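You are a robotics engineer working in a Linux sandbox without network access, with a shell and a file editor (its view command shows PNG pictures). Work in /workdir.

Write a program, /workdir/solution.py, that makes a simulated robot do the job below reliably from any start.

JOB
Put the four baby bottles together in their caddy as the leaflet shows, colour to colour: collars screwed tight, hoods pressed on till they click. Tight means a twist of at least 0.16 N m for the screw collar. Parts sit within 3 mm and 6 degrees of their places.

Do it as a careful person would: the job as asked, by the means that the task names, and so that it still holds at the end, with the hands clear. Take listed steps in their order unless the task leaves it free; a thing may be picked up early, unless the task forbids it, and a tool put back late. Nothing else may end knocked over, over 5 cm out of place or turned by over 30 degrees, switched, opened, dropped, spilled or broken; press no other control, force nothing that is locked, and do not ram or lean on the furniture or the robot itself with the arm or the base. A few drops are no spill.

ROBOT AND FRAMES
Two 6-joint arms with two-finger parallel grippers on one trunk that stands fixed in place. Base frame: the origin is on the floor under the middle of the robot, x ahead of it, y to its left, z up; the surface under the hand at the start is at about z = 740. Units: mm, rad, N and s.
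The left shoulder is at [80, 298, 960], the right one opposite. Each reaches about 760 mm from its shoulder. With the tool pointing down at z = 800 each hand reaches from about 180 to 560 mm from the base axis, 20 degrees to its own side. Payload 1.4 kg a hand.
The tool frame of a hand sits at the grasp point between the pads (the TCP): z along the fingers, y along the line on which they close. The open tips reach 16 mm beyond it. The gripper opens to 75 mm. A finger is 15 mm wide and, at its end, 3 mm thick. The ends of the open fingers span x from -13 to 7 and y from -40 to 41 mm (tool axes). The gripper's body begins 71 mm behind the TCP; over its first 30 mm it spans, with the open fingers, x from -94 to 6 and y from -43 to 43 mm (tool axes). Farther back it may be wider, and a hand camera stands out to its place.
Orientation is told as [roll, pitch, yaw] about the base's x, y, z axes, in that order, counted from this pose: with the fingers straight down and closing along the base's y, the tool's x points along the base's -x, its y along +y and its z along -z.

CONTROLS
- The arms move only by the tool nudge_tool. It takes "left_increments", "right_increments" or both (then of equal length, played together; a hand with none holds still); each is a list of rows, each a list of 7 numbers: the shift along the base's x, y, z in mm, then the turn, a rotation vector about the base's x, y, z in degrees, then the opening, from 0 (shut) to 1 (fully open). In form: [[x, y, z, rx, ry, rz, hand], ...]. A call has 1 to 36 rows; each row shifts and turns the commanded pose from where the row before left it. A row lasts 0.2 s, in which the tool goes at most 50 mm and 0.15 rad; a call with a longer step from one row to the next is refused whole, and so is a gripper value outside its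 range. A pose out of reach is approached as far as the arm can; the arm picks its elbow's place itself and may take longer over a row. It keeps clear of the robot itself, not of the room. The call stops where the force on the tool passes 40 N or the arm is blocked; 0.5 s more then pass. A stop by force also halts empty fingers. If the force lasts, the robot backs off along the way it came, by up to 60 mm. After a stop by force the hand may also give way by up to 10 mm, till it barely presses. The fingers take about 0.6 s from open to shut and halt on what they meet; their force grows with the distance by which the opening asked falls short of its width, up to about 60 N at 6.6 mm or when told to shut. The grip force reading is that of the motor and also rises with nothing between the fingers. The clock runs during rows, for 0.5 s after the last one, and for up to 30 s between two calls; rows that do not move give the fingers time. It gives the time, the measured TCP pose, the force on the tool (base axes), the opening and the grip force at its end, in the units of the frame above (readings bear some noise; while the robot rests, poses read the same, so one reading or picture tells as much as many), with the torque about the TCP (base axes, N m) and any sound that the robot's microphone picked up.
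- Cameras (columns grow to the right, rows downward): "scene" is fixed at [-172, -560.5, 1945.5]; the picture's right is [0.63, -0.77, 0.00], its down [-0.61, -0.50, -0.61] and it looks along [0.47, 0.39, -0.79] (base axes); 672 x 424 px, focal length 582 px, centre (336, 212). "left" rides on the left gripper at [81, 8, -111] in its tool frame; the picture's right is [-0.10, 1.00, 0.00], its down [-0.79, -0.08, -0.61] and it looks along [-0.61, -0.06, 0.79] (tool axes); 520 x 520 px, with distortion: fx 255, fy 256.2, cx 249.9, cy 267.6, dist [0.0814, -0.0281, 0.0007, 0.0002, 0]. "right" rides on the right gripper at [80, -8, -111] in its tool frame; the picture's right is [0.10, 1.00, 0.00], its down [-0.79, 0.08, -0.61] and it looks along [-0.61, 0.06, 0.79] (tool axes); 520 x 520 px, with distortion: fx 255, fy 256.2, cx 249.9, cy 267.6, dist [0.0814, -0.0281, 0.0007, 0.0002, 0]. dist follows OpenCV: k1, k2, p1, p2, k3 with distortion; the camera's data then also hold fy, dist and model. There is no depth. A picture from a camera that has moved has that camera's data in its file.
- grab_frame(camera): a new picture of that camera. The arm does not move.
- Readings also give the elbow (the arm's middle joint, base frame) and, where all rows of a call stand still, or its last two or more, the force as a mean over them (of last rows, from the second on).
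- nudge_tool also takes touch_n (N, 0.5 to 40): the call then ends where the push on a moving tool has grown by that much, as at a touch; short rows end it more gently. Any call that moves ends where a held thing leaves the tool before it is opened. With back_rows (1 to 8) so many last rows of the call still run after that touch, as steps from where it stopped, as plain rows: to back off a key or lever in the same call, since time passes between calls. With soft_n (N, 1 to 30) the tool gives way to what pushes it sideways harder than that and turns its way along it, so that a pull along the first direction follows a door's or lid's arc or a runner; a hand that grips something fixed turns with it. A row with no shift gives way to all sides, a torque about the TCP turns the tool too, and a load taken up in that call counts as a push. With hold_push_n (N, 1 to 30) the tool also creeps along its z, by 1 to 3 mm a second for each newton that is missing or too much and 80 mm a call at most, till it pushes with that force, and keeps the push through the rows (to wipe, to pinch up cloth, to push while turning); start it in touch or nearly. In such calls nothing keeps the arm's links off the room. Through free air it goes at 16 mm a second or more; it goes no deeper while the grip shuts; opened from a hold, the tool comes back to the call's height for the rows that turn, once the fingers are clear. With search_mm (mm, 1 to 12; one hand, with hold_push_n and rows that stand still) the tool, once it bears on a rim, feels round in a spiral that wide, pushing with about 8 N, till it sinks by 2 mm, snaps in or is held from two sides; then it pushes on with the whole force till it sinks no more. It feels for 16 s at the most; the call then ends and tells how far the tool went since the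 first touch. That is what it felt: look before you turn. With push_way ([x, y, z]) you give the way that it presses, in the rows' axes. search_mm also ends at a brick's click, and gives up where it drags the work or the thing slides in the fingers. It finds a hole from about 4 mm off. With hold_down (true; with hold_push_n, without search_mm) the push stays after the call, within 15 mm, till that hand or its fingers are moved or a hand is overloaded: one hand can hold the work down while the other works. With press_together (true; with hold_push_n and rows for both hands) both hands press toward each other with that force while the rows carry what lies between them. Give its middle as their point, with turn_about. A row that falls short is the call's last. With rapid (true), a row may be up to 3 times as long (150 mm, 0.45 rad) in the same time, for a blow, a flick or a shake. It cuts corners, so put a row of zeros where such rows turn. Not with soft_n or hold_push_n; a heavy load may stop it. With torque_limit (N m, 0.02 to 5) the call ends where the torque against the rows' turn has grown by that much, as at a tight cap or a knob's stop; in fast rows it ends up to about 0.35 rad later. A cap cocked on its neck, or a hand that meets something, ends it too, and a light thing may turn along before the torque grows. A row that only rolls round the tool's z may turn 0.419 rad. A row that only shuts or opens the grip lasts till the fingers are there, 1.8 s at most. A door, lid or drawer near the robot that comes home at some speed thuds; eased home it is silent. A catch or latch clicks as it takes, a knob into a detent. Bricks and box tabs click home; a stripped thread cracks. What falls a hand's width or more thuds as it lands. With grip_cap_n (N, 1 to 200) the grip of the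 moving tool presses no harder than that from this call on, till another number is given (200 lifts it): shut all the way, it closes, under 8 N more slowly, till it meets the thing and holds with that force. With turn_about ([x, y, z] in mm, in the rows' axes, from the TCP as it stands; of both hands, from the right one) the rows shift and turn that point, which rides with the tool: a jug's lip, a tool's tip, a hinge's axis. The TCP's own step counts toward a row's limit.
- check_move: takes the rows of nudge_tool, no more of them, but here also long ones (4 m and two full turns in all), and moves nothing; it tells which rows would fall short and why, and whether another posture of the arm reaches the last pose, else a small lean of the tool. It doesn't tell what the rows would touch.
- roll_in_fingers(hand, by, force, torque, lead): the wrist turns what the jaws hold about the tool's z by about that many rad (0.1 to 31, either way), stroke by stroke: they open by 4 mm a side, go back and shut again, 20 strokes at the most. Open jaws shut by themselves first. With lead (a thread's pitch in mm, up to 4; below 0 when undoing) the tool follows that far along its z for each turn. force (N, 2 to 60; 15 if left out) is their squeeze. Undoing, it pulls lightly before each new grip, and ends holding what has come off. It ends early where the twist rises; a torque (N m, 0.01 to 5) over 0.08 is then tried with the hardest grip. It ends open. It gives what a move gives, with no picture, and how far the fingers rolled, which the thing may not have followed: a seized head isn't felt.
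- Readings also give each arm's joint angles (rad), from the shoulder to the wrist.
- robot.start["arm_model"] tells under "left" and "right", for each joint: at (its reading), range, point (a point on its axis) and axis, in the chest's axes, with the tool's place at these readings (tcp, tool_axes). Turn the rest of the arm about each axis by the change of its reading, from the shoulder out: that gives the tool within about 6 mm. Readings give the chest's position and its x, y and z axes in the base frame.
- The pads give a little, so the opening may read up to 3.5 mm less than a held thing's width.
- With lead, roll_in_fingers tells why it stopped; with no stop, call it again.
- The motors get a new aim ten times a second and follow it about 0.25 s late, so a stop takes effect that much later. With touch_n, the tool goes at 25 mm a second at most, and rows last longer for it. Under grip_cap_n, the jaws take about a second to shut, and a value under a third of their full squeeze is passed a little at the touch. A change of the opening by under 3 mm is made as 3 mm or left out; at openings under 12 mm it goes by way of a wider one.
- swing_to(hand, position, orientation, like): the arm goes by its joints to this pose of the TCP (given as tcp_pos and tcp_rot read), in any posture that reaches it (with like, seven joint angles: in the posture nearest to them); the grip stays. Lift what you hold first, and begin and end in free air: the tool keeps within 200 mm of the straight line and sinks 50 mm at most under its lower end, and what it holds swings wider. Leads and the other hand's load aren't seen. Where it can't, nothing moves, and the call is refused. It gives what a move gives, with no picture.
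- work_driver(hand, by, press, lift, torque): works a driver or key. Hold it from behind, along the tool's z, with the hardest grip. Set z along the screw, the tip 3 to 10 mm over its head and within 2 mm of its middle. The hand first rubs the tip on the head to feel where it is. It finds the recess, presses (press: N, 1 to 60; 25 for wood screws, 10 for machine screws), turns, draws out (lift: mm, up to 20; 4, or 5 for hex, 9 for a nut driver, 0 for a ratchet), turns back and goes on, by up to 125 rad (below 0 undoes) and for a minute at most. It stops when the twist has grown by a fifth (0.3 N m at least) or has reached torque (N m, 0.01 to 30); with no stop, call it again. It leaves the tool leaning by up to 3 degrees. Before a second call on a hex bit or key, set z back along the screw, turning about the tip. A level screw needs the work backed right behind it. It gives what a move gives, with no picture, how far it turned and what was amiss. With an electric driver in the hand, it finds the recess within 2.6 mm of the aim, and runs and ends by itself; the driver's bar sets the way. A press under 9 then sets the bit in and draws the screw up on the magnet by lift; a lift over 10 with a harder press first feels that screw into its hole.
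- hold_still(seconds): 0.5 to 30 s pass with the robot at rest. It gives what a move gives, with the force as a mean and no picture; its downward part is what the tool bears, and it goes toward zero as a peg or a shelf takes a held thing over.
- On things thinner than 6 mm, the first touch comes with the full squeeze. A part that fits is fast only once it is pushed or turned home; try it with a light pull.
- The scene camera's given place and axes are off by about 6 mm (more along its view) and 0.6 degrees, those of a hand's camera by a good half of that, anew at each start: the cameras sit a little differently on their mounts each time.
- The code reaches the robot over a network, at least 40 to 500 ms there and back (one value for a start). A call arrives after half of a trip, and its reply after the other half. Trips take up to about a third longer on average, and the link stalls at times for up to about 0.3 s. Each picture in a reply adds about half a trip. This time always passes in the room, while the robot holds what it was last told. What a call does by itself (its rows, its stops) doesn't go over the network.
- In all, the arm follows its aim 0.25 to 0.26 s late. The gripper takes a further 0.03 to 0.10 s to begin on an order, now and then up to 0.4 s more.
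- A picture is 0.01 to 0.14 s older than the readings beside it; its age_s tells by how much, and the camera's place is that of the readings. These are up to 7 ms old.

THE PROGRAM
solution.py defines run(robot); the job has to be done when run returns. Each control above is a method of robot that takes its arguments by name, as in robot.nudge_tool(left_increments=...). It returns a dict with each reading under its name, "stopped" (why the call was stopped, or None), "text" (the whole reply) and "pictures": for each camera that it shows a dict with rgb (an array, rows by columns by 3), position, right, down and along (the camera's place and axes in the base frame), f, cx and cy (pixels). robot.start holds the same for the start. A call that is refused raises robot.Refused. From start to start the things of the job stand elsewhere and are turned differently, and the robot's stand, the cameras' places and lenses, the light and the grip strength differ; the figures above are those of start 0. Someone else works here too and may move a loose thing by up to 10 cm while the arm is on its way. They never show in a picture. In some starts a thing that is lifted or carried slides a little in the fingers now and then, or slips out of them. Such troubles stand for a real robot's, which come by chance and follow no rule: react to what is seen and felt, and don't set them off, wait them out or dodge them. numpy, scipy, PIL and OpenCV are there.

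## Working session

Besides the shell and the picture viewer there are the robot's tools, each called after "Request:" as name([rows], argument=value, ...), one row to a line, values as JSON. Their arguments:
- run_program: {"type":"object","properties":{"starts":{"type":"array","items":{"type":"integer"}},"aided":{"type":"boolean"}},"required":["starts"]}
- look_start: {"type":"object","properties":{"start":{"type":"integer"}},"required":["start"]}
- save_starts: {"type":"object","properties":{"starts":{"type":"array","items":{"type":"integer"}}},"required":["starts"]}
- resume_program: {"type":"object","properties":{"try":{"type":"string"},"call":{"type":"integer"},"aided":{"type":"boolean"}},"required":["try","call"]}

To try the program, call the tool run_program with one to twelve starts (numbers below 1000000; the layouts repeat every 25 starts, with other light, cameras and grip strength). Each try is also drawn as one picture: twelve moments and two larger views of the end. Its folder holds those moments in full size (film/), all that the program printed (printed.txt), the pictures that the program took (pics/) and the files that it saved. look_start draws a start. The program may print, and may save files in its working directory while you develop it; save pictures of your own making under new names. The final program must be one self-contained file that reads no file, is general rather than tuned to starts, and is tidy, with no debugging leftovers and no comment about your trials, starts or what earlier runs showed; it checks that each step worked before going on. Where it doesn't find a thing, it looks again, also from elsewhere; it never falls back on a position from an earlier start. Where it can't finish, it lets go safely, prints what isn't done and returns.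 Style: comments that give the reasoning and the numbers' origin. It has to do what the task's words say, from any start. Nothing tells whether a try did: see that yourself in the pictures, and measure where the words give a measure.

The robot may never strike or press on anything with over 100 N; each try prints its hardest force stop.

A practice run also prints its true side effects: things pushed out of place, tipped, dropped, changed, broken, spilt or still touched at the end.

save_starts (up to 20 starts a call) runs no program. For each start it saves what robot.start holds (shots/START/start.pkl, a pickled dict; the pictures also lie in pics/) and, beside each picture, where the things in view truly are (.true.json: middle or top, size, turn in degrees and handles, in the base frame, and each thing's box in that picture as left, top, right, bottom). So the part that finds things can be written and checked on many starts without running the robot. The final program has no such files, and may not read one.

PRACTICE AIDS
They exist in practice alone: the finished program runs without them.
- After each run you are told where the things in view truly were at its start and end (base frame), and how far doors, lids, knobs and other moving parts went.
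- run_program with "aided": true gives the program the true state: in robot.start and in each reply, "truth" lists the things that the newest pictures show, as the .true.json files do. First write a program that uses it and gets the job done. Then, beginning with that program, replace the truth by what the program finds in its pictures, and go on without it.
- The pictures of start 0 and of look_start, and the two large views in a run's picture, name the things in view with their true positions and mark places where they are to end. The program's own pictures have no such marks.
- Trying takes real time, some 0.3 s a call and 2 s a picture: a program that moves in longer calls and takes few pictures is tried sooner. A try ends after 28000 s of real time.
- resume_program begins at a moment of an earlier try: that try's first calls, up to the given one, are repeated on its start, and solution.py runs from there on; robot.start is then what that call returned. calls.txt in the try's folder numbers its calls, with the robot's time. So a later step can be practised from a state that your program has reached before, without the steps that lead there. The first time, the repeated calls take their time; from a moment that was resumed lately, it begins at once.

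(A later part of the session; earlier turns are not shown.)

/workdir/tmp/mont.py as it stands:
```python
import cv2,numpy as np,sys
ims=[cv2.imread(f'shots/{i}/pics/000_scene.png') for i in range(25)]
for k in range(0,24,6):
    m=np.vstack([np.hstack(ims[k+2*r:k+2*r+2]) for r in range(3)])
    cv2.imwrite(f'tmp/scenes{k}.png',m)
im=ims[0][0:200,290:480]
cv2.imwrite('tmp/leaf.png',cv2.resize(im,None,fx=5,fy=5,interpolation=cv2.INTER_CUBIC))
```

```bash
cd /workdir && cat src/7_bench.py
```

```text
# --------------------------------------------------------------------------- looking and fetching

def lookout(side, heading, reach, height, tilt, roll):
    """The posture for a hand so far from its shoulder, leant outward and rolled (degrees; arrays too)."""
    heading, tilt, roll = np.radians([SIDE[side] * heading, tilt, SIDE[side] * roll])
    facing = about(2, heading)
    place = SHOULDER[side] * (1, 1, 0) + facing[..., 0] * np.expand_dims(reach, -1) + UP * np.expand_dims(height, -1)
    return solve_chain(side, pose(facing @ about(1, -tilt) @ about(2, roll) @ DOWN, place))


# A near and a far arc of overlapping pictures cover all that an arm can reach.
SWEEP = [(35, 230, 960, 0, 0), (-10, 230, 960, 0, 20), (-50, 300, 995, 0, 0), (-50, 420, 980, 10, -30),
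         (-25, 490, 960, 20, 30), (-10, 360, 990, 5, -50), (10, 470, 960, 20, -20), (30, 420, 980, 10, 40)]
LOOKOUTS = np.reshape(np.meshgrid(np.arange(-60, 49, 18), (250, 330, 410, 490), 990, (0, 15, 30), np.arange(-90, 91, 45)), (5, -1))
LATTICE = np.stack(np.meshgrid(*(np.arange(a, b, 25) for a, b in WORK_AREA.T), TABLE + 15), -1).reshape(-1, 3)

# For each kind: the height of its seat over the cup's foot (a bottle) or the bottle's (the rest);
# the rise from which it goes straight down; and the rise just short of the first touch.
SEATS = {"bottle": (8.0, 37, 29), "vent": (100.0, 91, 11), "teat": (101.5, 24, 12),
         "collar": (95.0, 57, 12), "hood": (102.0, 50, 9)}
# A part that catches on a rim is lifted and tried again: in the middle, then round it.
ASIDES = 1.8 * np.array([(0, 0, 0), (0, 0, 0), (1, 0, 0), (-1, 0, 0), (0, 1, 0), (0, -1, 0)])


class Bench:
    """The table as the robot knows it, and how a part is found, taken and put down."""

    def __init__(self, robot):
        self.robot, self.world, self.ground = robot, Map(dict(MOUNT)), Ground()
        self.shunned = []                           # tool poses that led to trouble
        self.arms = {side: Arm(robot, side, self.world, self.shunned) for side in SIDE}
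        self.fixed = np.full(CELLS, 110, np.uint8)  # till the table is known, a bottle may stand anywhere
        self.cups, self.lenses = {}, {}
        self.doubt = np.ones(len(LATTICE))          # how likely an unknown part is at each lattice point

    def caddy(self):
        return caddy_pose(np.array([self.cups[colour].position for colour in COLOURS]))

    def room(self, *without):
        bodies = [body for body in self.world.bodies if body not in without]
        return Room(self.fixed, bodies, self.caddy() if self.cups else None, self.shunned)

    def use(self, side):
        """The arm of this side, with the other one out of its way."""
        for arm in self.arms.values():
            if arm.side != side and not arm.parked:
                arm.park(self.room())
        return self.arms[side]

    # ---- looking

    def picture(self, arm):
        return View(self.robot.grab_frame(camera=arm.side)["pictures"][arm.side])

    def look(self, arm):
        view, mount, held = self.picture(arm), self.world.mounts[arm.side], []
        view.hide_fingers(mount, arm.width)
        if arm.load:
            arm.load.check(view, mount, arm.width, self.solids(arm.side, arm.q, view))
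            held = solids_of(arm.load.body.layers, *arm.load.in_view(mount))
        self.world.observe(arm.side, arm.q, view, held)
        self.ground.carve(view, self.world.camera(arm.side, arm.q)[0], held + self.solids(arm.side, arm.q, view))
        return view

    def solids(self, side, q, view):
        return [solid for solids in self.world.ahead(view, self.world.camera(side, q)[0]).values() for solid in solids]

    def sees(self, body):
        return body in self.world.bodies and body.last == self.world.looks

    def in_sight(self, side, postures, points, room):
        """Which points (columns) the camera shows in each posture (rows)."""
        view, cameras = self.lenses[side], self.world.tool(side, postures) @ self.world.mounts[side]
        own, eyes = apply(inverse(cameras), points), cameras[:, None, :3, 3]
        seen = view.shows(view.project(own)) & (own[..., 2] > 30) & (norm(own) < 480)
        for height in (35, 55, 75, 100):
            share = (TABLE + height - points[:, 2:]) / (eyes[..., 2:] - points[:, 2:])
            seen &= (room.heights[cells_of(points + share * (eyes - points))] < height) | (share[..., 0] < 0)
        return seen

    def survey(self):
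        """Sweep both cameras over the table, and learn the cameras' mounts and the arms' errors."""
        shots, room = [], self.room()
        for side in SIDE:
            arm = self.use(side)
            for view in SWEEP:
                arm.travel(lookout(side, *view), room)
                shots.append((side, arm.q, self.picture(arm)))
            views = [view for _, _, view in shots[-len(SWEEP):]]
            self.world.mounts[side], self.lenses[side] = find_mount(side, views, arm.width), views[0]
            for view in views:
                view.hide_fingers(self.world.mounts[side], arm.width)
        for _ in range(2):                          # the first pass only finds the arms' errors
            self.world.restart()
            for shot in shots:
                self.world.observe(*shot)
        for side, q, view in shots:
            self.ground.carve(view, self.world.camera(side, q)[0], self.solids(side, q, view))
        self.ground.outline_table()
        self.fixed = self.ground.heights()
        self.doubt *= self.ground.table[cells_of(LATTICE)]
        room = self.room()
        for side, q, _ in shots:
            self.doubt[self.in_sight(side, q[None], LATTICE, room)[0]] *= .3

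    def suspect(self, place):
        """A part is gone from here.  It is most likely near: others move things by 10 cm at the most."""
        near = np.exp(-(norm(LATTICE[:, :2] - place[:2]) / 110) ** 2)
        self.doubt = np.maximum(self.doubt, (.03 + near) * self.ground.table[cells_of(LATTICE)])

    def search(self, found, least=0, most=14):
        """Look from wherever most is still to be seen, till `found()` holds."""
        visited = [np.r_[SIDE[side], arm.q] for side, arm in self.arms.items()]
        for count in range(most):
            if count >= least and found():
                return True
            room, offers = self.room(), []
            unsure = [b.position + HEIGHT[b.kind] * UP for b in self.world.bodies if b.seen < 2]
            points = np.vstack([LATTICE, *unsure])
            weights = np.r_[self.doubt, np.full(len(unsure), 20 * self.doubt.max())]
            for side, arm in self.arms.items():
                postures = lookout(side, *LOOKOUTS)
                postures = postures[(margins(postures) > (.1, .1, .3, .1, .1, .1)).all(1)]
                postures = postures[room.clearance(side, self.world.tool(side, postures), OPEN) >= 25]
                seen = self.in_sight(side, postures, points, room)
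                gain = seen @ weights / (3 + abs(postures - arm.q).max(1) + arm.parked)
                for other in visited:               # what was not made out from there will not be now
                    gain *= np.minimum(abs(np.c_[np.full(len(gain), SIDE[side]), postures] - other).max(1) / .6, 1) ** 2
                offers.append((gain.max(), side, postures[gain.argmax()], seen[gain.argmax(), :len(LATTICE)]))
            _, side, posture, seen = max(offers, key=lambda offer: offer[0])
            arm = self.use(side)
            arm.opening = OPEN
            arm.travel(posture, room)
            self.look(arm)
            self.doubt[seen] *= .3
            visited.append(np.r_[SIDE[side], posture])
        return found()

    def loose(self, kind, colour=None):
        """The parts of a kind that are not yet in place and were seen twice, the latest first."""
        bodies = [b for b in self.world.bodies if b.kind == kind and colour in (None, b.colour) and b.seen >= 2
                  and (kind == "cup" or not b.placed)]
        return sorted(bodies, key=lambda body: -body.last)

    # ---- planning

    def beneath(self, position):
        """The cup at this place with all that is in it."""
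        return [b for b in self.world.bodies if b.placed and norm((b.position - position)[:2]) < 25]

    def way_out(self, body):
        """The shifts that get a part free of what it lies in or under."""
        if self.beneath(body.position):
            return [SEATS[body.kind][1] * UP]
        if body.kind != "vent":
            return [20 * UP]
        if body.upright:                            # it hangs in the rack, or leans on it
            return [45 * body.axis, 90 * body.axis]
        tube, flat = body.position - np.outer(np.arange(20, 80, 5), body.axis), unit(body.axis * (1, 1, 0))
        out = next((out for out in range(0, 70, 10) if not self.fixed[cells_of(tube + out * flat)].any()), 70)
        return [out * flat + 2 * UP, out * flat + 20 * UP] if out else [20 * UP]

    def source(self, body):
        room = self.room(body, *self.beneath(body.position))
        return Station(self.world, room, body.kind, body.position, body.axis, self.way_out(body))

    def stops(self, body, barred=None):
        """Free places on the table where this part could be set down; a vent in any of 8 ways."""
        room = self.room(body)
        free = distance_to((room.heights > 0) | widened(~self.ground.table, 25) | (False if barred is None else barred))
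        places = [(x, y, TABLE) for x in range(250, 640, 15) for y in range(-570, 571, 15)]
        places = np.array([p for p in places if min(norm((p - s)[:2]) for s in SHOULDER.values()) < 580])
        # Room for the part and the fingers; the more and the nearer the middle, where both arms get, the better.
        room_left = free[cells_of(places)] - RADIUS[body.kind]
        order = np.argsort(-np.minimum(room_left, 45) + abs(places[:, 1]) / 20 + abs(places[:, 0] - 360) / 20)
        chosen = []
        for place in places[order[room_left[order] > 14]]:
            if len(chosen) < 18 and all(norm(place - other) > 55 for other in chosen):
                chosen.append(place)
        tilt, height = RESTS[body.kind][0]
        stations = []
        for place in chosen:
            for heading in np.arange(8 if tilt else 1) * np.pi / 4:
                axis = about(2, heading) @ about(1, np.radians(tilt)) @ UP
                position = place + height * UP + 15 * axis * (1, 1, 0)
                if not tilt or min(free[cells_of(position)] - 30, free[cells_of(position - 76 * axis)] - 15) > 0:
                    stations.append(Station(self.world, room, body.kind, position, axis, [20 * UP]))
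        return stations

    # ---- taking and putting

    def approach(self, arm, body, tool, back):
        """Bring the fingers round a part, looking on the way, as someone may move it.  Gives the pose reached."""
        inside, planned, glimpses = body.in_view(tool), body.position, 0
        arm.travel(arm.joints([shifted(tool, back)])[0], self.room())
        arm.back = back
        # The last look is from 3 mm higher on the part, where a small error meets neither table nor flange.
        for shift in (None, .5 * back + 3 * body.axis, 3 * body.axis):
            if shift is not None:
                arm.settle(shifted(tool, shift), 2 + norm(shift) / 20, 2.5 + norm(shift) / 20)
            self.look(arm)
            glimpses += self.sees(body)
            if body not in self.world.bodies or norm(body.position - planned) > 15 or shift is not None and not glimpses:
                if not glimpses and not body.placed:
                    self.world.remove(body)
                self.suspect(planned)
                raise Trouble(f"the {body.colour} {body.kind} is not where it was")
            tool = aimed(tool, inside, body.position, body.axis)
        arm.settle(tool, step=4)
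        return tool

    def take(self, arm, hop):
        body, grip = hop.body, hop.grip
        arm.opening = grip.opening
        self.approach(arm, body, *hop.take)
        arm.shut(grip.force)
        if abs(arm.width - grip.width) > 4.5:
            self.world.loosen(body, body.rest_spread(8))
            self.shunned.append(hop.take[0])
            raise Trouble(f"the fingers closed to {arm.width:.0f} mm on the {body.colour} {body.kind}")
        arm.load, start = Load(body, hop, arm.tool), arm.tool
        self.world.remove(body)
        arm.back = hop.source.shifts[-1]
        for shift in hop.source.shifts:
            arm.line(shifted(start, shift), 6)
        arm.back = None
        self.look(arm)

    def put(self, arm, station, tool, back):
        """Set the part in the hand down at a station, which may be a seat that the map keeps track of."""
        load, base = arm.load, station.base
        rise, near = SEATS[load.body.kind][1:] if base else (20, 6)

        def place():
            return base.position + SEATS[load.body.kind][0] * UP if base else station.position

        def goal(over):
            return aimed(tool, load.inside, place() + over * UP, station.axis)

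        arm.travel(arm.joints([goal(rise + 6)])[0], self.room())
        self.look(arm)
        arm.settle(goal(rise), 2, 3)
        arm.back = rise * UP
        arm.settle(goal(near), 1.5, 3)
        if base and load.body.kind == "teat":       # squeezed, it is too narrow for the vent's knob
            arm.open(30)
        for aside in ASIDES:
            for _ in range(3 if base else 0):
                self.look(arm)
                if arm.near(shifted(goal(near), aside), 1, 3):
                    break
                arm.settle(shifted(goal(near), aside), .8, 3)
            # No farther than the seat: pressed on it, a leaning hand gives way sideways.
            arm.line(shifted(arm.tool, (goal(-.5)[2, 3] - arm.tool[2, 3]) * UP), 3)
            if not base or arm.tool[2, 3] - goal(0)[2, 3] < 3:
                break
            arm.line(shifted(arm.tool, (goal(near)[2, 3] - arm.tool[2, 3]) * UP), 4)
        else:
            raise Trouble(f"the {load.body.colour} {load.body.kind} does not go down on its seat")
        arm.relax()
        body, arm.load = load.body, None
        body.position, body.axis = np.r_[apply(arm.tool, load.position[None])[0, :2], place()[2]], station.axis
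        body.seen, body.missed = 1, 0
        self.world.add(body, spread(2, 2, .04) if base and body.kind != "bottle" else body.rest_spread(3))
        arm.open(load.grip.opening)
        arm.back = back
        arm.leave()
        self.look(arm)
        if not self.sees(body):
            self.suspect(body.position)

    def carry(self, body, source, target):
        hop = Hop(body, source, target)
        arm = self.use(hop.side)
        self.take(arm, hop)
        self.put(arm, target, *hop.put)

    def set_aside(self, body, barred):
        source, stops = self.source(body), self.stops(body, barred)
        costs = [(source.cost + stop.cost).min() for stop in stops]
        if min(costs, default=np.inf) == np.inf:
            raise Trouble(f"the {body.colour} {body.kind} is in the way and cannot be moved")
        self.carry(body, source, stops[np.argmin(costs)])

    def recover(self):
        """After trouble: draw the hands back, and leave them empty."""
        for arm in self.arms.values():
            if arm.load and abs(arm.width - arm.load.grip.width) > 7:
                arm.load = None
                self.suspect(arm.tool[:3, 3])
            if not arm.load and not arm.opening:
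                arm.relax()
                arm.open(arm.width + 14)
            arm.leave()
            if arm.load:
                self.look(arm)
                stop = min(self.stops(arm.load.body), key=lambda stop: stop.cost[arm.load.option])
                self.put(arm, stop, *stop.best(arm.load.option))
```

```bash
cd /workdir && cat src/8_job.py; cat wrap.py; cat lg; ls runs | tail -5
```

```text
# --------------------------------------------------------------------------- the job

CUP = Grip(13, (-24, 66), 75, 64.2, 50)
BAND = Grip(3, (-24, 48), 68, 52.5, 45)             # the collar's knurled band
STEP = Grip(13.3, (-24, 48), 62, 47, 60)            # its narrower top, where the pads bear on the shoulder
TIPS = Grip(47.4, (-12, 48), 0, 0, 10, 16)          # shut fingers on the hood's flat top
CLOCKWISE = -np.radians(np.arange(0, 360, 4))
TIGHT, CLICKED = 89.5, 100.5                        # heights over the bottle's foot of a collar and a hood that are home
STEPS = ("bottle", "vent", "teat", "collar", "hood")


class Stroke:
    """A turn of a collar by one arm, in one grip and lean, while it presses down."""

    def __init__(self, choices, lean, spins, press):
        self.side, self.grip, self.lean, self.spins, self.press = choices.side, choices.grip, lean, spins, press
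        self.backs, self.lift = choices.back[lean, spins], 0.0

    def tools(self, collar):
        return self.grip.tools(collar.position + self.lift * UP, UP, CLOCKWISE[self.spins])[self.lean]


class Job(Bench):
    """The leaflet's steps."""

    def __init__(self, robot):
        super().__init__(robot)
        self.done = {colour: [] for colour in COLOURS}
        self.home = None                            # where the caddy was found

    def open_seats(self, kind):
        return [colour for colour in COLOURS if kind not in self.done[colour]]

    def parts(self, kind):
        """One loose part for each open seat of this kind, as far as they are known."""
        if kind in ("vent", "teat"):
            return self.loose(kind)[:len(self.open_seats(kind))]
        return [body for colour in self.open_seats(kind) for body in self.loose(kind, colour)[:1]]

    def complete(self, *kinds):
        return all(len(self.parts(kind)) == len(self.open_seats(kind)) for kind in kinds)

    def attempt(self, step, *arguments, tries=4):
        """Repeat a step till it says that it is done."""
        while tries:
            try:
                self.recover()
                if step(*arguments):
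                    return
            except Trouble as trouble:
                print(f"Trying again: {trouble}.")
                tries -= 1
        raise Trouble("too many tries went wrong")

    def find_all(self):
        self.search(lambda: self.complete("cup", *STEPS), least=3)
        if not self.complete("cup"):
            raise Trouble("the caddy was not found")
        self.cups = {cup.colour: cup for cup in self.parts("cup")}
        self.home = self.caddy()
        footprint(plate_of(self.home), self.ground.plates)
        self.fixed = self.ground.heights()
        return True

    # ---- the caddy

    def caddy_move(self):
        """A slide that brings the cups near enough to press on, and the parts that stand in its way.

        A bottle spins in its cup unless it is pressed down with some 24 N, which an arm gives up to
        550 mm from its shoulder.  The caddy stays within 42 mm and 25 degrees of its place.
        """
        caddy, cups = self.caddy(), np.array([cup.position for cup in self.cups.values()])
        shifts = [(x, y, 0) for x in range(-42, 1, 6) for y in range(-42, 43, 6) if np.hypot(x, y) <= 42]
        goals = np.array([caddy] + [pose(about(2, angle) @ self.home[:3, :3], self.home[:3, 3] + shift)
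                                    for shift in shifts for angle in np.radians(np.arange(-24, 25, 2))])
        moved = apply(goals @ inverse(caddy), cups)
        far = np.min([norm(moved[..., :2] - shoulder[:2]) for shoulder in SHOULDER.values()], 0).max(1)
        slide = norm(moved - cups).max(1)
        cost = np.maximum(far - 500, 0) + 2 * np.maximum(far - 535, 0) + .1 * slide + 12 * (slide > 1)
        fixed = distance_to(self.fixed > 0)
        others = {b: np.vstack(list(rings_of(b.layers, b.position, b.axis))).reshape(-1, 3)
                  for b in self.world.bodies if not b.placed}
        rim = np.vstack([np.linspace(a, b, 12) for a, b in zip(PLATE, np.roll(PLATE, 1, 0))]) @ np.eye(2, 3)
        best = cost[0], caddy, []
        for index in np.argsort(cost):
            if cost[index] >= best[0]:
                break
            way = between(caddy, goals[index], 4)
            if fixed[cells_of(apply(way, rim))].min() < min(10, fixed[cells_of(apply(caddy, rim))].min()):
                continue
            blockers = [b for b, points in others.items()
                        if (abs(apply(inverse(way), points)[..., :2]) < PLATE.max(0) + 8).all(-1).any()]
            total = cost[index] + sum(3 if b.kind == "bottle" else 8 for b in blockers)
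            if total < best[0]:
                best = total, goals[index], blockers
        return best[1:]

    def bring_caddy(self):
        caddy, (goal, blockers) = self.caddy(), self.caddy_move()
        if np.array_equal(goal, caddy):
            return True
        if blockers:
            swept = footprint(np.vstack([plate_of(caddy), plate_of(goal)]))
            self.set_aside(min(blockers, key=lambda body: self.source(body).cost.min()), widened(swept, 12))
            return False
        motion, offers = goal @ inverse(caddy), []
        after = self.room(*self.cups.values())
        for cup in self.cups.values():
            before, end = self.room(cup), apply(motion, cup.position[None])[0]
            for side in SIDE:
                here = Choices(self.world, before, side, CUP, cup.position, UP)
                there = Choices(self.world, after, side, CUP, end, UP, spins=SPINS + turn_of(motion[:3, :3])[2])
                cost = here.cost + there.cost + norm(cup.position - caddy[:3, 3]) / 60
                best = np.unravel_index(cost.argmin(), cost.shape)
                offers.append((cost[best], side, cup, here.tools[best], here.back[best], there.back[best]))
        cost, side, cup, tool, back, away = min(offers, key=lambda offer: offer[0])
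        if cost == np.inf:
            return True
        arm = self.use(side)
        arm.opening = CUP.opening
        self.approach(arm, cup, tool, back)
        arm.shut(CUP.force)
        if abs(arm.width - CUP.width) > 4:
            raise Trouble("the caddy is not in the fingers")
        start = arm.tool
        try:
            arm.line(motion @ start, 4)
        finally:
            moved = arm.tool @ inverse(start)
            for each in self.cups.values():
                each.position = np.r_[apply(moved, each.position[None])[0, :2], each.position[2]]
                self.world.loosen(each, spread(5, 0, 0))
            footprint(plate_of(self.caddy()), self.ground.plates)
        arm.relax()
        arm.open(CUP.opening)
        self.look(arm)
        arm.back = away
        arm.leave()
        self.look(arm)
        return False

    # ---- the parts

    def seat(self, kind, colour):
        base, (height, rise, _) = self.cups[colour], SEATS[kind]
        room = self.room(*self.beneath(base.position), *self.lying_on(kind, colour))
        return Station(self.world, room, kind, base.position + height * UP, UP, [rise / 2 * UP, (rise + 6) * UP], base)

    def lying_on(self, kind, colour):
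        place = self.cups[colour].position + SEATS[kind][0] * UP
        return [b for b in self.loose(kind) if norm(b.position - place) < 20]

    def seated(self, body, colour):
        """Whether a part is on its seat, by the task's 3 mm and 6 degrees less what the cameras may err."""
        off = body.position - self.cups[colour].position - SEATS[body.kind][0] * UP
        lowest = -8 if body.kind == "collar" else -3.5
        return norm(off[:2]) < 2.7 and lowest < off[2] < 2 and body.axis[2] > np.cos(np.radians(5))

    def merge(self, body, colour, height):
        """From now on the part is one body with its bottle.  What it hides is no longer looked for."""
        self.done[colour].append(body.kind)
        if body.kind == "bottle":
            self.world.remove(self.cups[colour])
            body.placed, self.cups[colour] = True, body
            body.layers.append(("cup", colour, -height))
            return
        self.world.remove(body)
        hidden, stack = {"teat": "vent", "hood": "teat"}.get(body.kind), self.cups[colour]
        stack.layers = [layer for layer in stack.layers if layer[0] != hidden] + [(body.kind, body.colour, height)]

    def fit(self, kind):
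        """One move towards having a part of this kind on each bottle.  True once all four are there."""
        for colour in self.open_seats(kind):
            for body in self.lying_on(kind, colour):
                if self.seated(body, colour):
                    finish = {"collar": self.screw, "hood": self.click}.get(kind)
                    self.merge(body, colour, finish(body) if finish else SEATS[kind][0])
                    return False
        colours = self.open_seats(kind)
        if not colours:
            return True
        if not self.complete(kind):
            if not self.search(lambda: self.complete(kind)):
                raise Trouble(f"a {kind} is missing")
            return False
        bodies = self.parts(kind)
        sources, seats = [self.source(body) for body in bodies], [self.seat(kind, colour) for colour in colours]
        fitting = np.array([[body.colour in (colour, "blue", "tan") and self.lying_on(kind, colour) in ([], [body])
                             for colour in colours] for body in bodies])
        for stops in ([], None):
            if stops is None:
                stops = self.stops(bodies[0])
            ways = [[cheapest(source, seat, stops) for seat in seats] for source in sources]
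            costs = np.array([[way[0] for way in row] for row in ways])
            pairs = zip(*linear_sum_assignment(np.where(fitting, np.minimum(costs, 60 if stops else 3 * RELAY), 1000)))
            row, column = min(pairs, key=lambda pair: costs[pair])
            if costs[row, column] < 2 * RELAY:
                break
        if costs[row, column] == np.inf:
            self.make_room(bodies[row], seats[column])
        else:
            self.carry(bodies[row], sources[row], ways[row][column][1])
        return False

    def make_room(self, body, seat):
        """Set aside the neighbour without which a part is cheapest to take, or its seat to reach."""
        raise Trouble(f"there is no way to bring the {body.colour} {body.kind}")

    # ---- screwing and pressing

    def stroke(self, collar, grip, presses, least):
        """The longest clockwise stroke, of `least` degrees or more, under the hardest of these presses."""
        room = self.room(collar, *self.beneath(collar.position))
        both_arms = [Choices(self.world, room, side, grip, collar.position, UP, spins=CLOCKWISE) for side in SIDE]
        for press in presses:
            offers = []
            for choices in both_arms:
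                able = (choices.cost < 5) & (most_press(choices.side, choices.q) >= press)
                for lean, row in enumerate(able):
                    for run, in ndimage.find_objects(ndimage.label(np.r_[row, row])[0]):
                        spins = np.arange(run.start, run.stop) % len(row)
                        spins = spins[max(0, len(spins) - 46) // 2:][:46]
                        if len(spins) > least / 4:
                            offers.append((len(spins) - 3 * choices.cost[lean, spins].mean(), choices, lean, spins))
            if offers:
                _, choices, lean, spins = max(offers, key=lambda offer: offer[0])
                return Stroke(choices, lean, spins, press)
        raise Trouble(f"no arm can turn the {collar.colour} collar")

    def twist(self, arm, collar, stroke, **options):
        """Shut, press, turn and let go.  Gives why the turn stopped, if it did."""
        grip = stroke.grip
        for _ in range(4):
            tools = stroke.tools(collar)
            arm.settle(tools[0], step=4)
            arm.shut(grip.force)
            wrong = arm.width - grip.width
            if abs(wrong) < 2.5:
                break
            arm.open(grip.opening)                  # the collar narrows upward, so the width tells the height
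            stroke.lift += 1.2 * np.sign(wrong)
        else:
            raise Trouble(f"the {collar.colour} collar is not rightly in the fingers")
        path = arm.joints(tools @ inverse(tools[0]) @ arm.tool)
        arm.must(arm.follow([arm.q] * 4, np.linspace(0, stroke.press, 5)[1:]))
        stop = arm.follow(path[1:], stroke.press, **options)
        if not stop:
            arm.follow([arm.q] * 3, np.linspace(stroke.press, 0, 4)[1:])
            arm.relax()
        arm.open(grip.opening)
        self.world.loosen(collar, spread(1, 1, .005))
        self.world.loosen(self.cups[collar.colour], spread(1, 0, 0))
        return stop

    def twist_on(self, collar, stroke, enough, **options):
        """Stroke by stroke till `enough(stop)` holds."""
        arm = self.use(stroke.side)
        arm.opening = stroke.grip.opening
        self.approach(arm, collar, stroke.tools(collar)[0], stroke.backs[0])
        while True:
            stop = self.twist(arm, collar, stroke, **options)
            tools = stroke.tools(collar)
            now = gap(tools, arm.tool)[1].argmin()
            arm.back = stroke.backs[now]
            if enough(stop):
                break
            arm.must(arm.follow(arm.joints(tools[now::-2])))
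            self.look(arm)
        arm.leave()
        self.look(arm)

    def screw(self, collar):
        """Run the collar down and tighten it.

        The bottle turns along at 0.0096 N m for each newton of press, so 24 N leave the collar
        at 0.23 N m, and no twist can strip the thread.
        """
        def run_down(stop):
            collar.turned += 4 * (len(stroke.spins) - 1)
            return collar.turned > 700

        if collar.turned <= 700:                    # it goes down in some 525 degrees
            stroke = self.stroke(collar, BAND, (12,), 30)
            self.twist_on(collar, stroke, run_down)
        stroke, stops = self.stroke(collar, STEP, (28, 26, 24, 22, 20, 18), 36), []
        self.twist_on(collar, stroke, lambda stop: stops.append(stop) or stop or len(stops) > 3, torque_limit=.18)
        self.twist_on(collar, stroke, lambda stop: True)
        return TIGHT

    def click(self, hood):
        """Press the hood with the shut fingers till it is heard to snap on, which takes some 18 N."""
        room, offers = self.room(hood, *self.beneath(hood.position)), []
        for side in SIDE:
            choices = Choices(self.world, room, side, TIPS, hood.position, UP)
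            press = np.minimum(np.nan_to_num(most_press(side, choices.q)), 28)
            best = np.unravel_index((choices.cost - press).argmin(), press.shape)
            offers.append((choices.cost[best] - press[best], side, press[best], choices.tools[best], choices.back[best]))
        cost, side, press, tool, back = min(offers, key=lambda offer: offer[0])
        if cost == np.inf:
            raise Trouble(f"no arm can press the {hood.colour} hood")
        arm = self.use(side)
        arm.opening = 0.0
        tool = self.approach(arm, hood, tool, back)
        arm.line(shifted(tool, -1.5 * UP), 3)
        arm.follow([arm.q] * 12, np.linspace(0, press, 13)[1:])
        snapped = "snap" in arm.said
        arm.follow([arm.q] * 3, np.linspace(press, 0, 4)[1:])
        arm.leave()
        self.world.loosen(hood, spread(1, 1.5, .01))
        self.look(arm)
        if not snapped:
            raise Trouble(f"the {hood.colour} hood did not click")
        return CLICKED

    def work(self):
        self.survey()
        self.attempt(self.find_all, tries=2)
        self.attempt(self.bring_caddy)
        for kind in STEPS:
            self.attempt(self.fit, kind)
        for arm in self.arms.values():
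            arm.park(self.room())


def run(robot):
    job = Job(robot)
    try:
        job.work()
    except (Trouble, robot.Refused) as trouble:
        print(f"Giving up: {trouble}.")
    for colour in COLOURS:
        missing = [kind for kind in STEPS if kind not in job.done[colour]]
        if missing:
            print(f"Not done on the {colour} bottle: {', '.join(missing)}.")


# =========================================================================== development only
import pickle, time, functools, os, sys, traceback
np.set_printoptions(precision=1, suppress=True, linewidth=200)
cv2.setNumThreads(1)
NM = {'baby bottle': 'bottle', 'vent tube': 'vent', 'teat': 'teat', 'screw collar': 'collar', 'bottle hood': 'hood'}
class Proxy:
    def __init__(s, robot, n=0):
        s.robot, s.n, s.start, s.Refused, s.clock, s.truth, s.wait = robot, n, robot.start, robot.Refused, robot.start['clock'], None, 0
        s.log = open('log.txt', 'w', buffering=1)
    def __getattr__(s, name):
        def call(**k):
            t = time.time()
            r = getattr(s.robot, name)(**k)
            s.wait += time.time() - t
            s.n += 1
            s.clock = r.get('clock', s.clock)
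            if 'truth' in r and name == 'grab_frame': s.truth = r['truth']
            if name != 'grab_frame': s.last = r
            extra = [l for l in r['text'].split('\n') if 'heard' in l or 'reach' in l]
            if r.get('stopped') or extra: L('  !!', r.get('stopped'), extra)
            return r
        return call
def L(*a):
    print(f'{P.n:4d} {P.clock:6.0f}', *a, file=P.log)
def truths(tr):
    out = []
    for t in tr or []:
        c = np.array(t['centre'], float); y = np.radians(t['yaw'])
        if 'caddy' in t['name']: out += [('cup', np.r_[c[:2] + (k - 1.5) * 82 * np.array([np.cos(y), np.sin(y)]), 740], 0) for k in range(4)]
        elif t['name'] in NM:
            k = NM[t['name']]; a = np.radians(t['tilt']); a = np.array([np.sin(a) * np.sin(y), -np.sin(a) * np.cos(y), np.cos(a)])
            out.append((k, c + a * {'vent': 32.3, 'bottle': -50, 'teat': -20, 'collar': -9, 'hood': -24}[k], t['tilt']))
    return out
def tr(kind, pos):
    c = [t for t in truths(P.truth) if t[0] == kind]
    if not c: return ''
    t = min(c, key=lambda t: norm(t[1] - pos))
    return f'true-est {t[1] - pos} tilt {t[2]}' if norm(t[1] - pos) < 120 else ''
def B(b): return f'{b.colour} {b.kind} {b.position} t{np.degrees(np.arccos(b.axis[2].clip(-1, 1))):.0f} s{b.seen}'
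def hook(cls, name, before=None, after=None):
    f = getattr(cls, name)
    @functools.wraps(f)
    def g(s, *a, **k):
        if before: before(s, *a, **k)
        r = f(s, *a, **k)
        if after: after(s, r, *a, **k)
        return r
    setattr(cls, name, g)
FOCUS = []
def after_look(s, view, arm):
    w = s.world; n = sum(b.last == w.looks for b in w.bodies); t = f'  look {arm.side[0]} n{n}'
    if arm.load:
        l = arm.load; p = apply(arm.tool, l.position[None])[0]
        t += f' load {"ok" if l.ok else "UNSEEN"} in {l.position} a{np.degrees(np.arctan2(l.axis[0], -l.axis[2])):.1f} w{arm.width} at {p} {tr(l.body.kind, p)}'
    for b in FOCUS:
        t += f' | {"+" if s.sees(b) else "-" if b in w.bodies else "X"}{B(b)} {tr(b.kind, b.position)}'
    L(t)
    f = 1.5; im = cv2.resize(np.clip(view.image * 1.2, 0, 255).astype(np.uint8)[:, :, ::-1], None, fx=f, fy=f, interpolation=cv2.INTER_CUBIC)
    cam = w.camera(arm.side, arm.q)[0]; A = {b: S for b, S in w.ahead(view, cam).items()}
    if arm.load: A[arm.load] = solids_of(arm.load.body.layers, *arm.load.in_view(w.mounts[arm.side]))
    al = [x for S in A.values() for x in S]
    for b, S in A.items():
        for x in S:
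            if x.colour and x.middle[2] < 330:
                for p in view.project(open_outline(view, x, al)[0])[::2]:
                    cv2.circle(im, tuple(((p + .5) * f).astype(int)), 1, (255, 255, 255) if (b.ok if b is arm.load else b.last == w.looks) else (0, 0, 255), -1)
    cv2.putText(im, str(P.n), (5, 20), 0, .7, (0, 255, 255), 2)
    cv2.imwrite(f'v{P.n:04d}.jpg', im, [cv2.IMWRITE_JPEG_QUALITY, 80])
    QLOG.write(repr((P.n, arm.side, arm.q.tolist(), arm.width)) + '\n')
def focus(*b): FOCUS[:] = [x for x in b if x]
def save(s, name):
    rob = s.robot; s.robot = None
    for a in s.arms.values(): a.robot = None
    lenses = s.lenses; s.lenses = {}
    import copy, gzip
    for k, v in lenses.items():
        v = s.lenses[k] = copy.copy(v); v.masks = v.soft = v.pale = v.wood = None; v.image = np.zeros(v.image.shape[:2] + (0,))
    pts = s.ground.points; s.ground.points = None
    class Pk(pickle.Pickler):
        def persistent_id(_, o):
            if isinstance(o, type) and globals().get(o.__name__) is o and o.__name__ != 'Rotation': return o.__name__
            if isinstance(o, Grip):
                for k, v in GRIPS.items():
                    if o in v: return (k, v.index(o))
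    try:
        with gzip.open(name, 'wb', 1) as f: Pk(f).dump(plain(s))
    except Exception as e: L('save failed', e)
    s.robot, s.lenses, s.ground.points = rob, lenses, pts
    for a in s.arms.values(): a.robot = rob
def plain(s):
    # objects -> nested dicts, so that no class has to be importable
    memo = {}
    def go(o):
        if isinstance(o, (Job, Map, Ground, Arm, Body, View, Load)):
            if id(o) not in memo:
                memo[id(o)] = d = {'__c': type(o).__name__}; d.update({k: go(v) for k, v in vars(o).items()})
            return memo[id(o)]
        if isinstance(o, dict): return {k: go(v) for k, v in o.items()}
        if isinstance(o, list): return [go(v) for v in o]
        return o
    return go(s)
def restore(name, robot=None):
    import gzip
    class Up(pickle.Unpickler):
        def persistent_load(_, k): return GRIPS[k[0]][k[1]]
    memo = {}
    def go(o):
        if isinstance(o, dict) and '__c' in o:
            if id(o) not in memo:
                c = globals()[o['__c']]; memo[id(o)] = x = c.__new__(c)
                if c is Body: x.__init__(o['kind'], o['colour'], o['position'], o['axis'])
                if c is Job and robot: x.__init__(robot)
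                vars(x).update({k: go(v) for k, v in o.items() if k != '__c'})
            return memo[id(o)]
        if isinstance(o, dict): return {k: go(v) for k, v in o.items()}
        if isinstance(o, list): return [go(v) for v in o]
        return o
    s = go(Up(gzip.open(name)).load()); s.robot = robot; s.ground.points = Ground().points
    for a in s.arms.values(): a.robot = robot; a.shunned = s.shunned
    for c, b in vars(s).pop('stacks', {}).items(): s.world.remove(s.cups[c]); s.cups[c] = b; b.layers.append(('cup', c, -8.0))
    return s
def ck(s, *a):
    save(s, f'ck{P.n:04d}.pk'); L('==', *a, f'real {time.time() - T0:.0f} wait {P.wait:.0f}')
def lean(hop): return np.degrees(hop.source.options[hop.option][0].grip.leans[hop.source.options[hop.option][1]]).round()
def install():
    hook(Load, 'check', after=lambda s, r, *a: setattr(s, 'ok', r))
    hook(Bench, 'look', after=after_look)
    hook(Bench, 'approach', lambda s, arm, body, tool, back: (focus(body), L(' approach', arm.side, B(body), 'q', (100 * s.world.joints(arm.side, tool)).round())))
    hook(Bench, 'take', lambda s, arm, hop: L(' take grip', hop.grip.height, 'lean', lean(hop), 'cost', hop.source.cost[hop.option].round(1), hop.target.cost[hop.option].round(1), 'seat' if hop.target.base else 'RELAY', hop.target.position), lambda s, r, *a: focus())
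    hook(Bench, 'put', lambda s, arm, st, tool, back: (focus(st.base), L(' put q', (100 * s.world.joints(arm.side, tool)).round())))
    hook(Map, 'add', after=lambda s, r, b, c: b.seen and FOCUS.append(b))
    hook(Arm, 'shut', after=lambda s, r, f: L('  shut', s.width, P.last[s.side + '_gripper_force']))
    hook(Arm, 'settle', lambda s, *a, **k: setattr(P, 'n0', P.n), lambda s, r, goal, *a, **k: P.n > P.n0 + 2 and L('  settle', P.n - P.n0, 'off', s.tool[:3, 3] - goal[:3, 3]))
    hook(Arm, 'line', after=lambda s, r, *a, **k: s.load and FOCUS and L('  line', apply(s.tool, s.load.position[None])[0] - (FOCUS[0].position + SEATS[s.load.body.kind][0] * UP), 'w', s.width))
    hook(Job, 'twist', after=lambda s, r, arm, collar, st, **k: L('  twist', r, k, 'lift', st.lift, B(collar), tr('collar', collar.position)))
    hook(Arm, 'follow', after=lambda s, r, path, press=0, **k: np.any(press) and L('  press', np.max(press), len(path), 'F', P.last[s.side + '_force'], 'M', P.last[s.side + '_moment'], 'tcp', s.tool[:3, 3], 'w', s.width))
    hook(Bench, 'search', lambda s, *a, **k: (focus(), L(' search')))
    hook(Job, 'fit', lambda s, kind: ck(s, 'fit', kind))
    hook(Job, 'bring_caddy', lambda s: ck(s, 'caddy', s.caddy()[:2, 3], [round(min(norm((c.position - x)[:2]) for x in SHOULDER.values())) for c in s.cups.values()]))
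    hook(Job, 'find_all', lambda s: ck(s, 'find_all', len(s.world.bodies)), lambda s, r: L('found', {k: len(s.loose(k)) for k in STEPS}, len(s.world.bodies)))
    hook(Job, 'seated', after=lambda s, r, b, c: L(' seated', r, b.position - s.cups[c].position, B(b)))
    hook(Job, 'stroke', after=lambda s, r, *a: L(' stroke', r.side, 'lean', np.degrees(r.grip.leans[r.lean]).round(), 'deg', 4 * len(r.spins) - 4, 'N', r.press))
    ALOG = open('a.txt', 'w', buffering=1)
    hook(Arm, 'play', after=lambda s, r, aims, **k: ALOG.write(repr((P.n, s.side, len(aims), s.aim.round(5).tolist(), s.q.tolist(), s.sag.round(5).tolist(), bool(s.pushed.any()), bool(r), np.round(aims[-2] if len(aims) > 1 else aims[-1], 5).tolist())) + '\n'))
    hook(Trouble, '__init__', lambda s, *a: L('TROUBLE', *a))
plain_run = run
def run(robot):
    global P, T0, QLOG
    T0 = time.time(); QLOG = open('q.txt', 'w', buffering=1)
    pick = None
    if RESUME and robot.start['clock'] > 1:
        def off(f):
            j = restore(f)
            return sum(norm(a.q - np.delete(np.array(robot.start[k + '_joint angles']), 2)) for k, a in j.arms.items())
        pick = min(('/workdir/runs/%s/ck%04d.pk' % (r.split(':')[0], int(r.split(':')[1])) for r in RESUME.split(',')), key=off)
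    P = Proxy(robot, int(pick[-7:-3]) if pick else 0); install()
    if pick:
        job = restore(pick, P); Job.survey = lambda s: None; Job.__new__ = lambda c, *a: job; Job.__init__ = lambda *a: None
        if job.cups: Job.find_all = lambda s: True
        if any(job.done.values()): Job.bring_caddy = lambda s: True
    if UNTIL:
        f = Job.fit
        def fit(s, kind):
            if kind == UNTIL: raise KeyboardInterrupt
            return f(s, kind)
        Job.fit = fit
    try: plain_run(P)
    except KeyboardInterrupt: pass
    except Exception: traceback.print_exc(file=P.log); print(traceback.format_exc()[-600:])
    L('END'); print('END calls', P.n, 'clock', round(P.clock), 'real', round(time.time() - T0), 'wait', round(P.wait))
#!/bin/bash
# lg RUN [from] [to] [pattern]
awk -v a=${2:-0} -v b=${3:-99999} '($1+0>=a && $1+0<=b) || $1!~/^[0-9]+$/' /workdir/runs/$1/log.txt | grep -E "${4:-.}" | sed -E 's/ +/ /g; s/\[ /[/g; s/ \]/]/g; s/true-est/T/g' | cut -c1-${W:-230}
034_start12
035_start12
036_start12
036_start3
037_start12
```

```bash
cd /workdir && ./lg 037_start12 490 516; ls runs/037_start12/v* | head -20; cat mont.py rp.py
```

```text
 490 873 == fit bottle real 0 wait 0
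 490 873 == fit vent real 0 wait 0
 490 873 == fit teat real 0 wait 0
 490 873 == fit collar real 0 wait 0
 490 873 take grip 3 lean 18.0 cost 0.1 0.1 seat [490.7 -47.1 842.9]
 490 873 approach right pink collar [268.4 -32.7 740.] t1 s16 q [92. 45. 222. 15. 156. 2.]
 492 877 look r n3 | +pink collar [268.4 -32.7 739.9] t1 s17 T [-7.4 -0.3 0.1] tilt 0
 494 881 look r n3 | +pink collar [268.4 -32.7 739.9] t0 s18 T [-7.4 -0.3 0.1] tilt 0
 496 885 look r n3 | +pink collar [268.4 -32.7 740.] t0 s19 T [-7.4 -0.3 0.] tilt 0
 498 890 shut 53.5 21.7
 499 892 line [0.7 0.5 -74.2] w 53.5
 500 892 look r n3 load ok in [4.6 0. 19.8] a-17.5 w53.5 at [268.2 -33. 761.] T [-7.2 0. -1.] tilt 0 | Xpink collar [268.4 -32.7 740.] t0 s19 T [-7.4 -0.3 20.] tilt 0
 500 892 put q [53. 81. 113. 91. 142. -49.]
 502 898 look r n5 load ok in [4.8 0.1 19.7] a-17.7 w53.5 at [492.4 -47.6 902.5] T [-7.4 -0.4 0.5] tilt 0 | +pink bottle [489.7 -48.4 747.9] t0 s50 T [-7.7 -0.6 0.1] tilt 0
 505 904 look r n3 load ok in [4.9 0. 19.7] a-17.9 w53.5 at [490. -47.6 852.7] T [-7.1 -0.5 0.3] tilt 1 | +pink bottle [489.8 -48.2 747.9] t0 s51 T [-7.8 -0.8 0.1] tilt 0
 506 907 line [0.6 0.3 2.3] w 53.5
 510 912 look r n5 | +pink bottle [489.9 -47.9 747.9] t0 s52 T [-7.9 -0.1 0.1] tilt 0 | +pink collar [489.3 -48.9 843.8] t1 s2 T [-7.3 0.9 -0.8] tilt 0
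 510 912 == fit collar real 22 wait 20
 510 912 seated True [-0.7 -1. 95.9] pink collar [489.3 -48.9 843.8] t1 s2
 510 912 stroke right lean 30.0 deg 156 N 12
 510 912 approach right pink collar [489.3 -48.9 843.8] t1 s2 q [43. 89. 100. 118. 105. -142.]
 512 916 look r n6 | +pink collar [489.6 -47.9 842.4] t1 s3 T [-7.6 -0.1 0.6] tilt 0
 514 920 look r n5 | +pink collar [489.6 -48. 842.5] t1 s4 T [-7.6 -0. 0.5] tilt 0
 516 924 look r n4 | +pink collar [489.7 -48.1 842.7] t1 s5 T [-7.7 0.1 0.3] tilt 0
runs/037_start12/v0492.jpg
runs/037_start12/v0494.jpg
runs/037_start12/v0496.jpg
runs/037_start12/v0500.jpg
runs/037_start12/v0502.jpg
runs/037_start12/v0505.jpg
runs/037_start12/v0510.jpg
runs/037_start12/v0512.jpg
runs/037_start12/v0514.jpg
runs/037_start12/v0516.jpg
runs/037_start12/v0529.jpg
runs/037_start12/v0542.jpg
runs/037_start12/v0555.jpg
runs/037_start12/v0570.jpg
runs/037_start12/v0580.jpg
runs/037_start12/v0582.jpg
runs/037_start12/v0584.jpg
runs/037_start12/v0586.jpg
runs/037_start12/v0593.jpg
runs/037_start12/v0596.jpg
import sys,cv2,glob,numpy as np
# mont.py RUN cols n1 n2 ... (annotated looks; suffix r = raw picture)
d=glob.glob('/workdir/runs/'+sys.argv[1])[0];n=int(sys.argv[2]);ims=[]
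for f in sys.argv[3:]:
    if f.endswith('r'):
        from rp import picfile;g=picfile(d,int(f[:-1]));im=cv2.resize(cv2.convertScaleAbs(cv2.imread(g)[:348],alpha=1.2),(780,522),interpolation=cv2.INTER_CUBIC)
    else: im=cv2.imread(d+'/v%04d.jpg'%int(f))
    if n>2: im=cv2.resize(im,None,fx=2/n,fy=2/n,interpolation=cv2.INTER_AREA)
    ims.append(im)
while len(ims)%n:ims.append(ims[0]*0)
cv2.imwrite('/workdir/tmp/a.png',np.vstack([np.hstack(ims[i:i+n]) for i in range(0,len(ims),n)]))
import sys,glob,json,time;sys.path.insert(0,'/workdir')
import devmain as M
from devmain import *
np.set_printoptions(precision=2,suppress=True,linewidth=170)
def rd(r):return glob.glob('/workdir/runs/'+r)[0]
def job(r,n):
    return restore(max(f for f in glob.glob(rd(r)+'/ck*.pk') if int(f[-7:-3])<=n))
def picfile(d,n):
    G=[int(l.split()[0]) for l in open(d+'/calls.txt') if 'grab_frame' in l]
    F=sorted((f for f in glob.glob(d+'/pics/*.png') if not f.split('/')[-1].startswith('000_')),key=lambda f:int(f.split('/')[-1].split('_')[0]))
    return F[G.index(n)-len(G)]
def shot(r,n,j=None):
    d=rd(r);Q={q[0]:q for q in map(eval,open(d+'/q.txt'))};_,h,q,w=Q[n][:4]
    f=picfile(d,n);p=json.load(open(f[:-3]+'json'));p['rgb']=cv2.imread(f)[:,:,::-1];v=View(p)
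    if j:v.hide_fingers(j.world.mounts[h],w)
    return h,np.array(q),w,v
def looks(r):return [q[0] for q in map(eval,open(rd(r)+'/q.txt'))]
def zoom(v,S,al=None,f=4,half=70,reach=3):
    c=v.project(S[0].middle[None])[0];al=al or S
    A=np.array([[f,0,f*(half-c[0])],[0,f,f*(half-c[1])]],np.float32)
    im=cv2.warpAffine(np.clip(v.image*1.2,0,255).astype(np.uint8)[:,:,::-1],A,(2*half*f,2*half*f),flags=cv2.INTER_CUBIC)
    for s in S:
        if s.colour:
            p,n=open_outline(v,s,al)
            if not len(p):continue
            o,_=find_edges(v,s.colour,p,n,reach)
            for x,e in zip(v.project(p),o):cv2.circle(im,tuple(np.rint(A@np.r_[x,1]).astype(int)),1,(0,0,255) if e!=e else (255,255,255) if abs(e)<1.1 else (0,255,255),-1)
    return im
def show(ims,n=3):
    ims=list(ims)
    while len(ims)%n:ims.append(ims[0]*0)
    cv2.imwrite('/workdir/tmp/a.png',np.vstack([np.hstack(ims[i:i+n]) for i in range(0,len(ims),n)]))
```

```bash
cd /workdir && ./py mont.py 037_start12 2 500 502 505 510 && ./lg 035_start12 440 490 | tail -30; grep -n -i "thud" runs/037_start12/log.txt runs/035_start12/log.txt
```

```text
 448 788 approach right tan teat [600.6 -268.5 740.2] t0 s52 q [1. 95. 135. 37. 133. -44.]
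 450 794 look r n2 | +tan teat [600.6 -268.4 740.2] t0 s53 T [-7.6 -0.6 -0.2] tilt 0
 452 798 look r n2 | +tan teat [600.6 -268.5 740.2] t0 s54 T [-7.6 -0.5 -0.2] tilt 0
 455 804 look r n1 | +tan teat [600.7 -268.4 740.2] t0 s55 T [-7.7 -0.6 -0.2] tilt 0
 460 817 settle 5 off [-0.2 -0.2 -1.4]
 461 820 shut 27.4 5.4
 462 822 line [-1.7 -1.2 -83.3] w 25.4
 463 822 look r n1 load ok in [6.1 -0. 20.1] a-29.6 w25.4 at [598.3 -269.2 758.1] T [-7.3 1.2 0.9] tilt 0 | Xtan teat [600.7 -268.4 740.2] t0 s55 T [-9.7 0.4 18.8] tilt 0
 463 822 put q [54. 59. 154. 49. 158. 3.]
 465 826 look r n3 load ok in [6.4 -0. 20.1] a-30.0 w25.4 at [486.9 -49.1 876.5] T [-4.9 1.1 -0.5] tilt 0 | +pink bottle [490. -47.5 747.9] t0 s45 T [-7. -0.5 0.1] tilt 0
 468 835 settle 3 off [0.8 0.3 -1.2]
 471 839 look r n2 load UNSEEN in [6.4 -0. 20.1] a-30.0 w30.4 at [489.2 -48.2 861.6] T [-6.2 0.2 -11.6] tilt 0 | -pink bottle [490. -47.5 747.9] t0 s45 T [-7. -0.5 0.1] tilt 0
 474 844 look r n2 load UNSEEN in [6.4 -0. 20.1] a-30.0 w30.4 at [490. -48.2 861.7] T [-7. 0.2 -11.7] tilt 0 | -pink bottle [490. -47.5 747.9] t0 s45 T [-7. -0.5 0.1] tilt 0
 475 848 line [4.1 1.6 0.7] w 30.0
 479 853 look r n3 | -pink bottle [490.7 -47. 747.9] t0 s45 T [-8.7 -1. 0.1] tilt 0 | +tan teat [488.3 -49. 850.7] t0 s2 T [-7.3 -0. -0.7] tilt 0
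 479 853 == fit teat real 156 wait 146
 479 853 seated False [-2.4 -1.9 102.8] tan teat [488.3 -49. 850.7] t0 s2
 479 853 take grip 4.5 lean 18.0 cost 0.1 0.1 seat [490.7 -47. 849.4]
 479 853 approach right tan teat [488.3 -49. 850.7] t0 s2 q [54. 77. 118. 87. 157. 2.]
 481 856 look r n5 | +tan teat [488.7 -48.5 850.2] t0 s3 T [-7.7 -0.5 -0.2] tilt 0
 483 860 look r n5 | +tan teat [488.7 -48.4 850.2] t0 s4 T [-7.7 -0.6 -0.2] tilt 0
 485 864 look r n5 | +tan teat [488.7 -48.5 850.] t0 s5 T [-7.7 -0.5 -0.] tilt 0
 487 871 shut 31.4 13.1
 487 871 TROUBLE the fingers closed to 31 mm on the tan teat
 490 876 == fit teat real 167 wait 156
 490 876 seated True [-2. -1.4 102.2] tan teat [488.7 -48.5 850.] t0 s5
 490 876 == fit teat real 167 wait 156
 490 876 == fit collar real 167 wait 156
 490 876 take grip 3 lean 18.0 cost 0.1 0.1 seat [490.7 -47.1 842.9]
 490 876 approach right pink collar [268.4 -32.7 740.] t1 s16 q [93. 45. 222. 16. 160. 15.]
```

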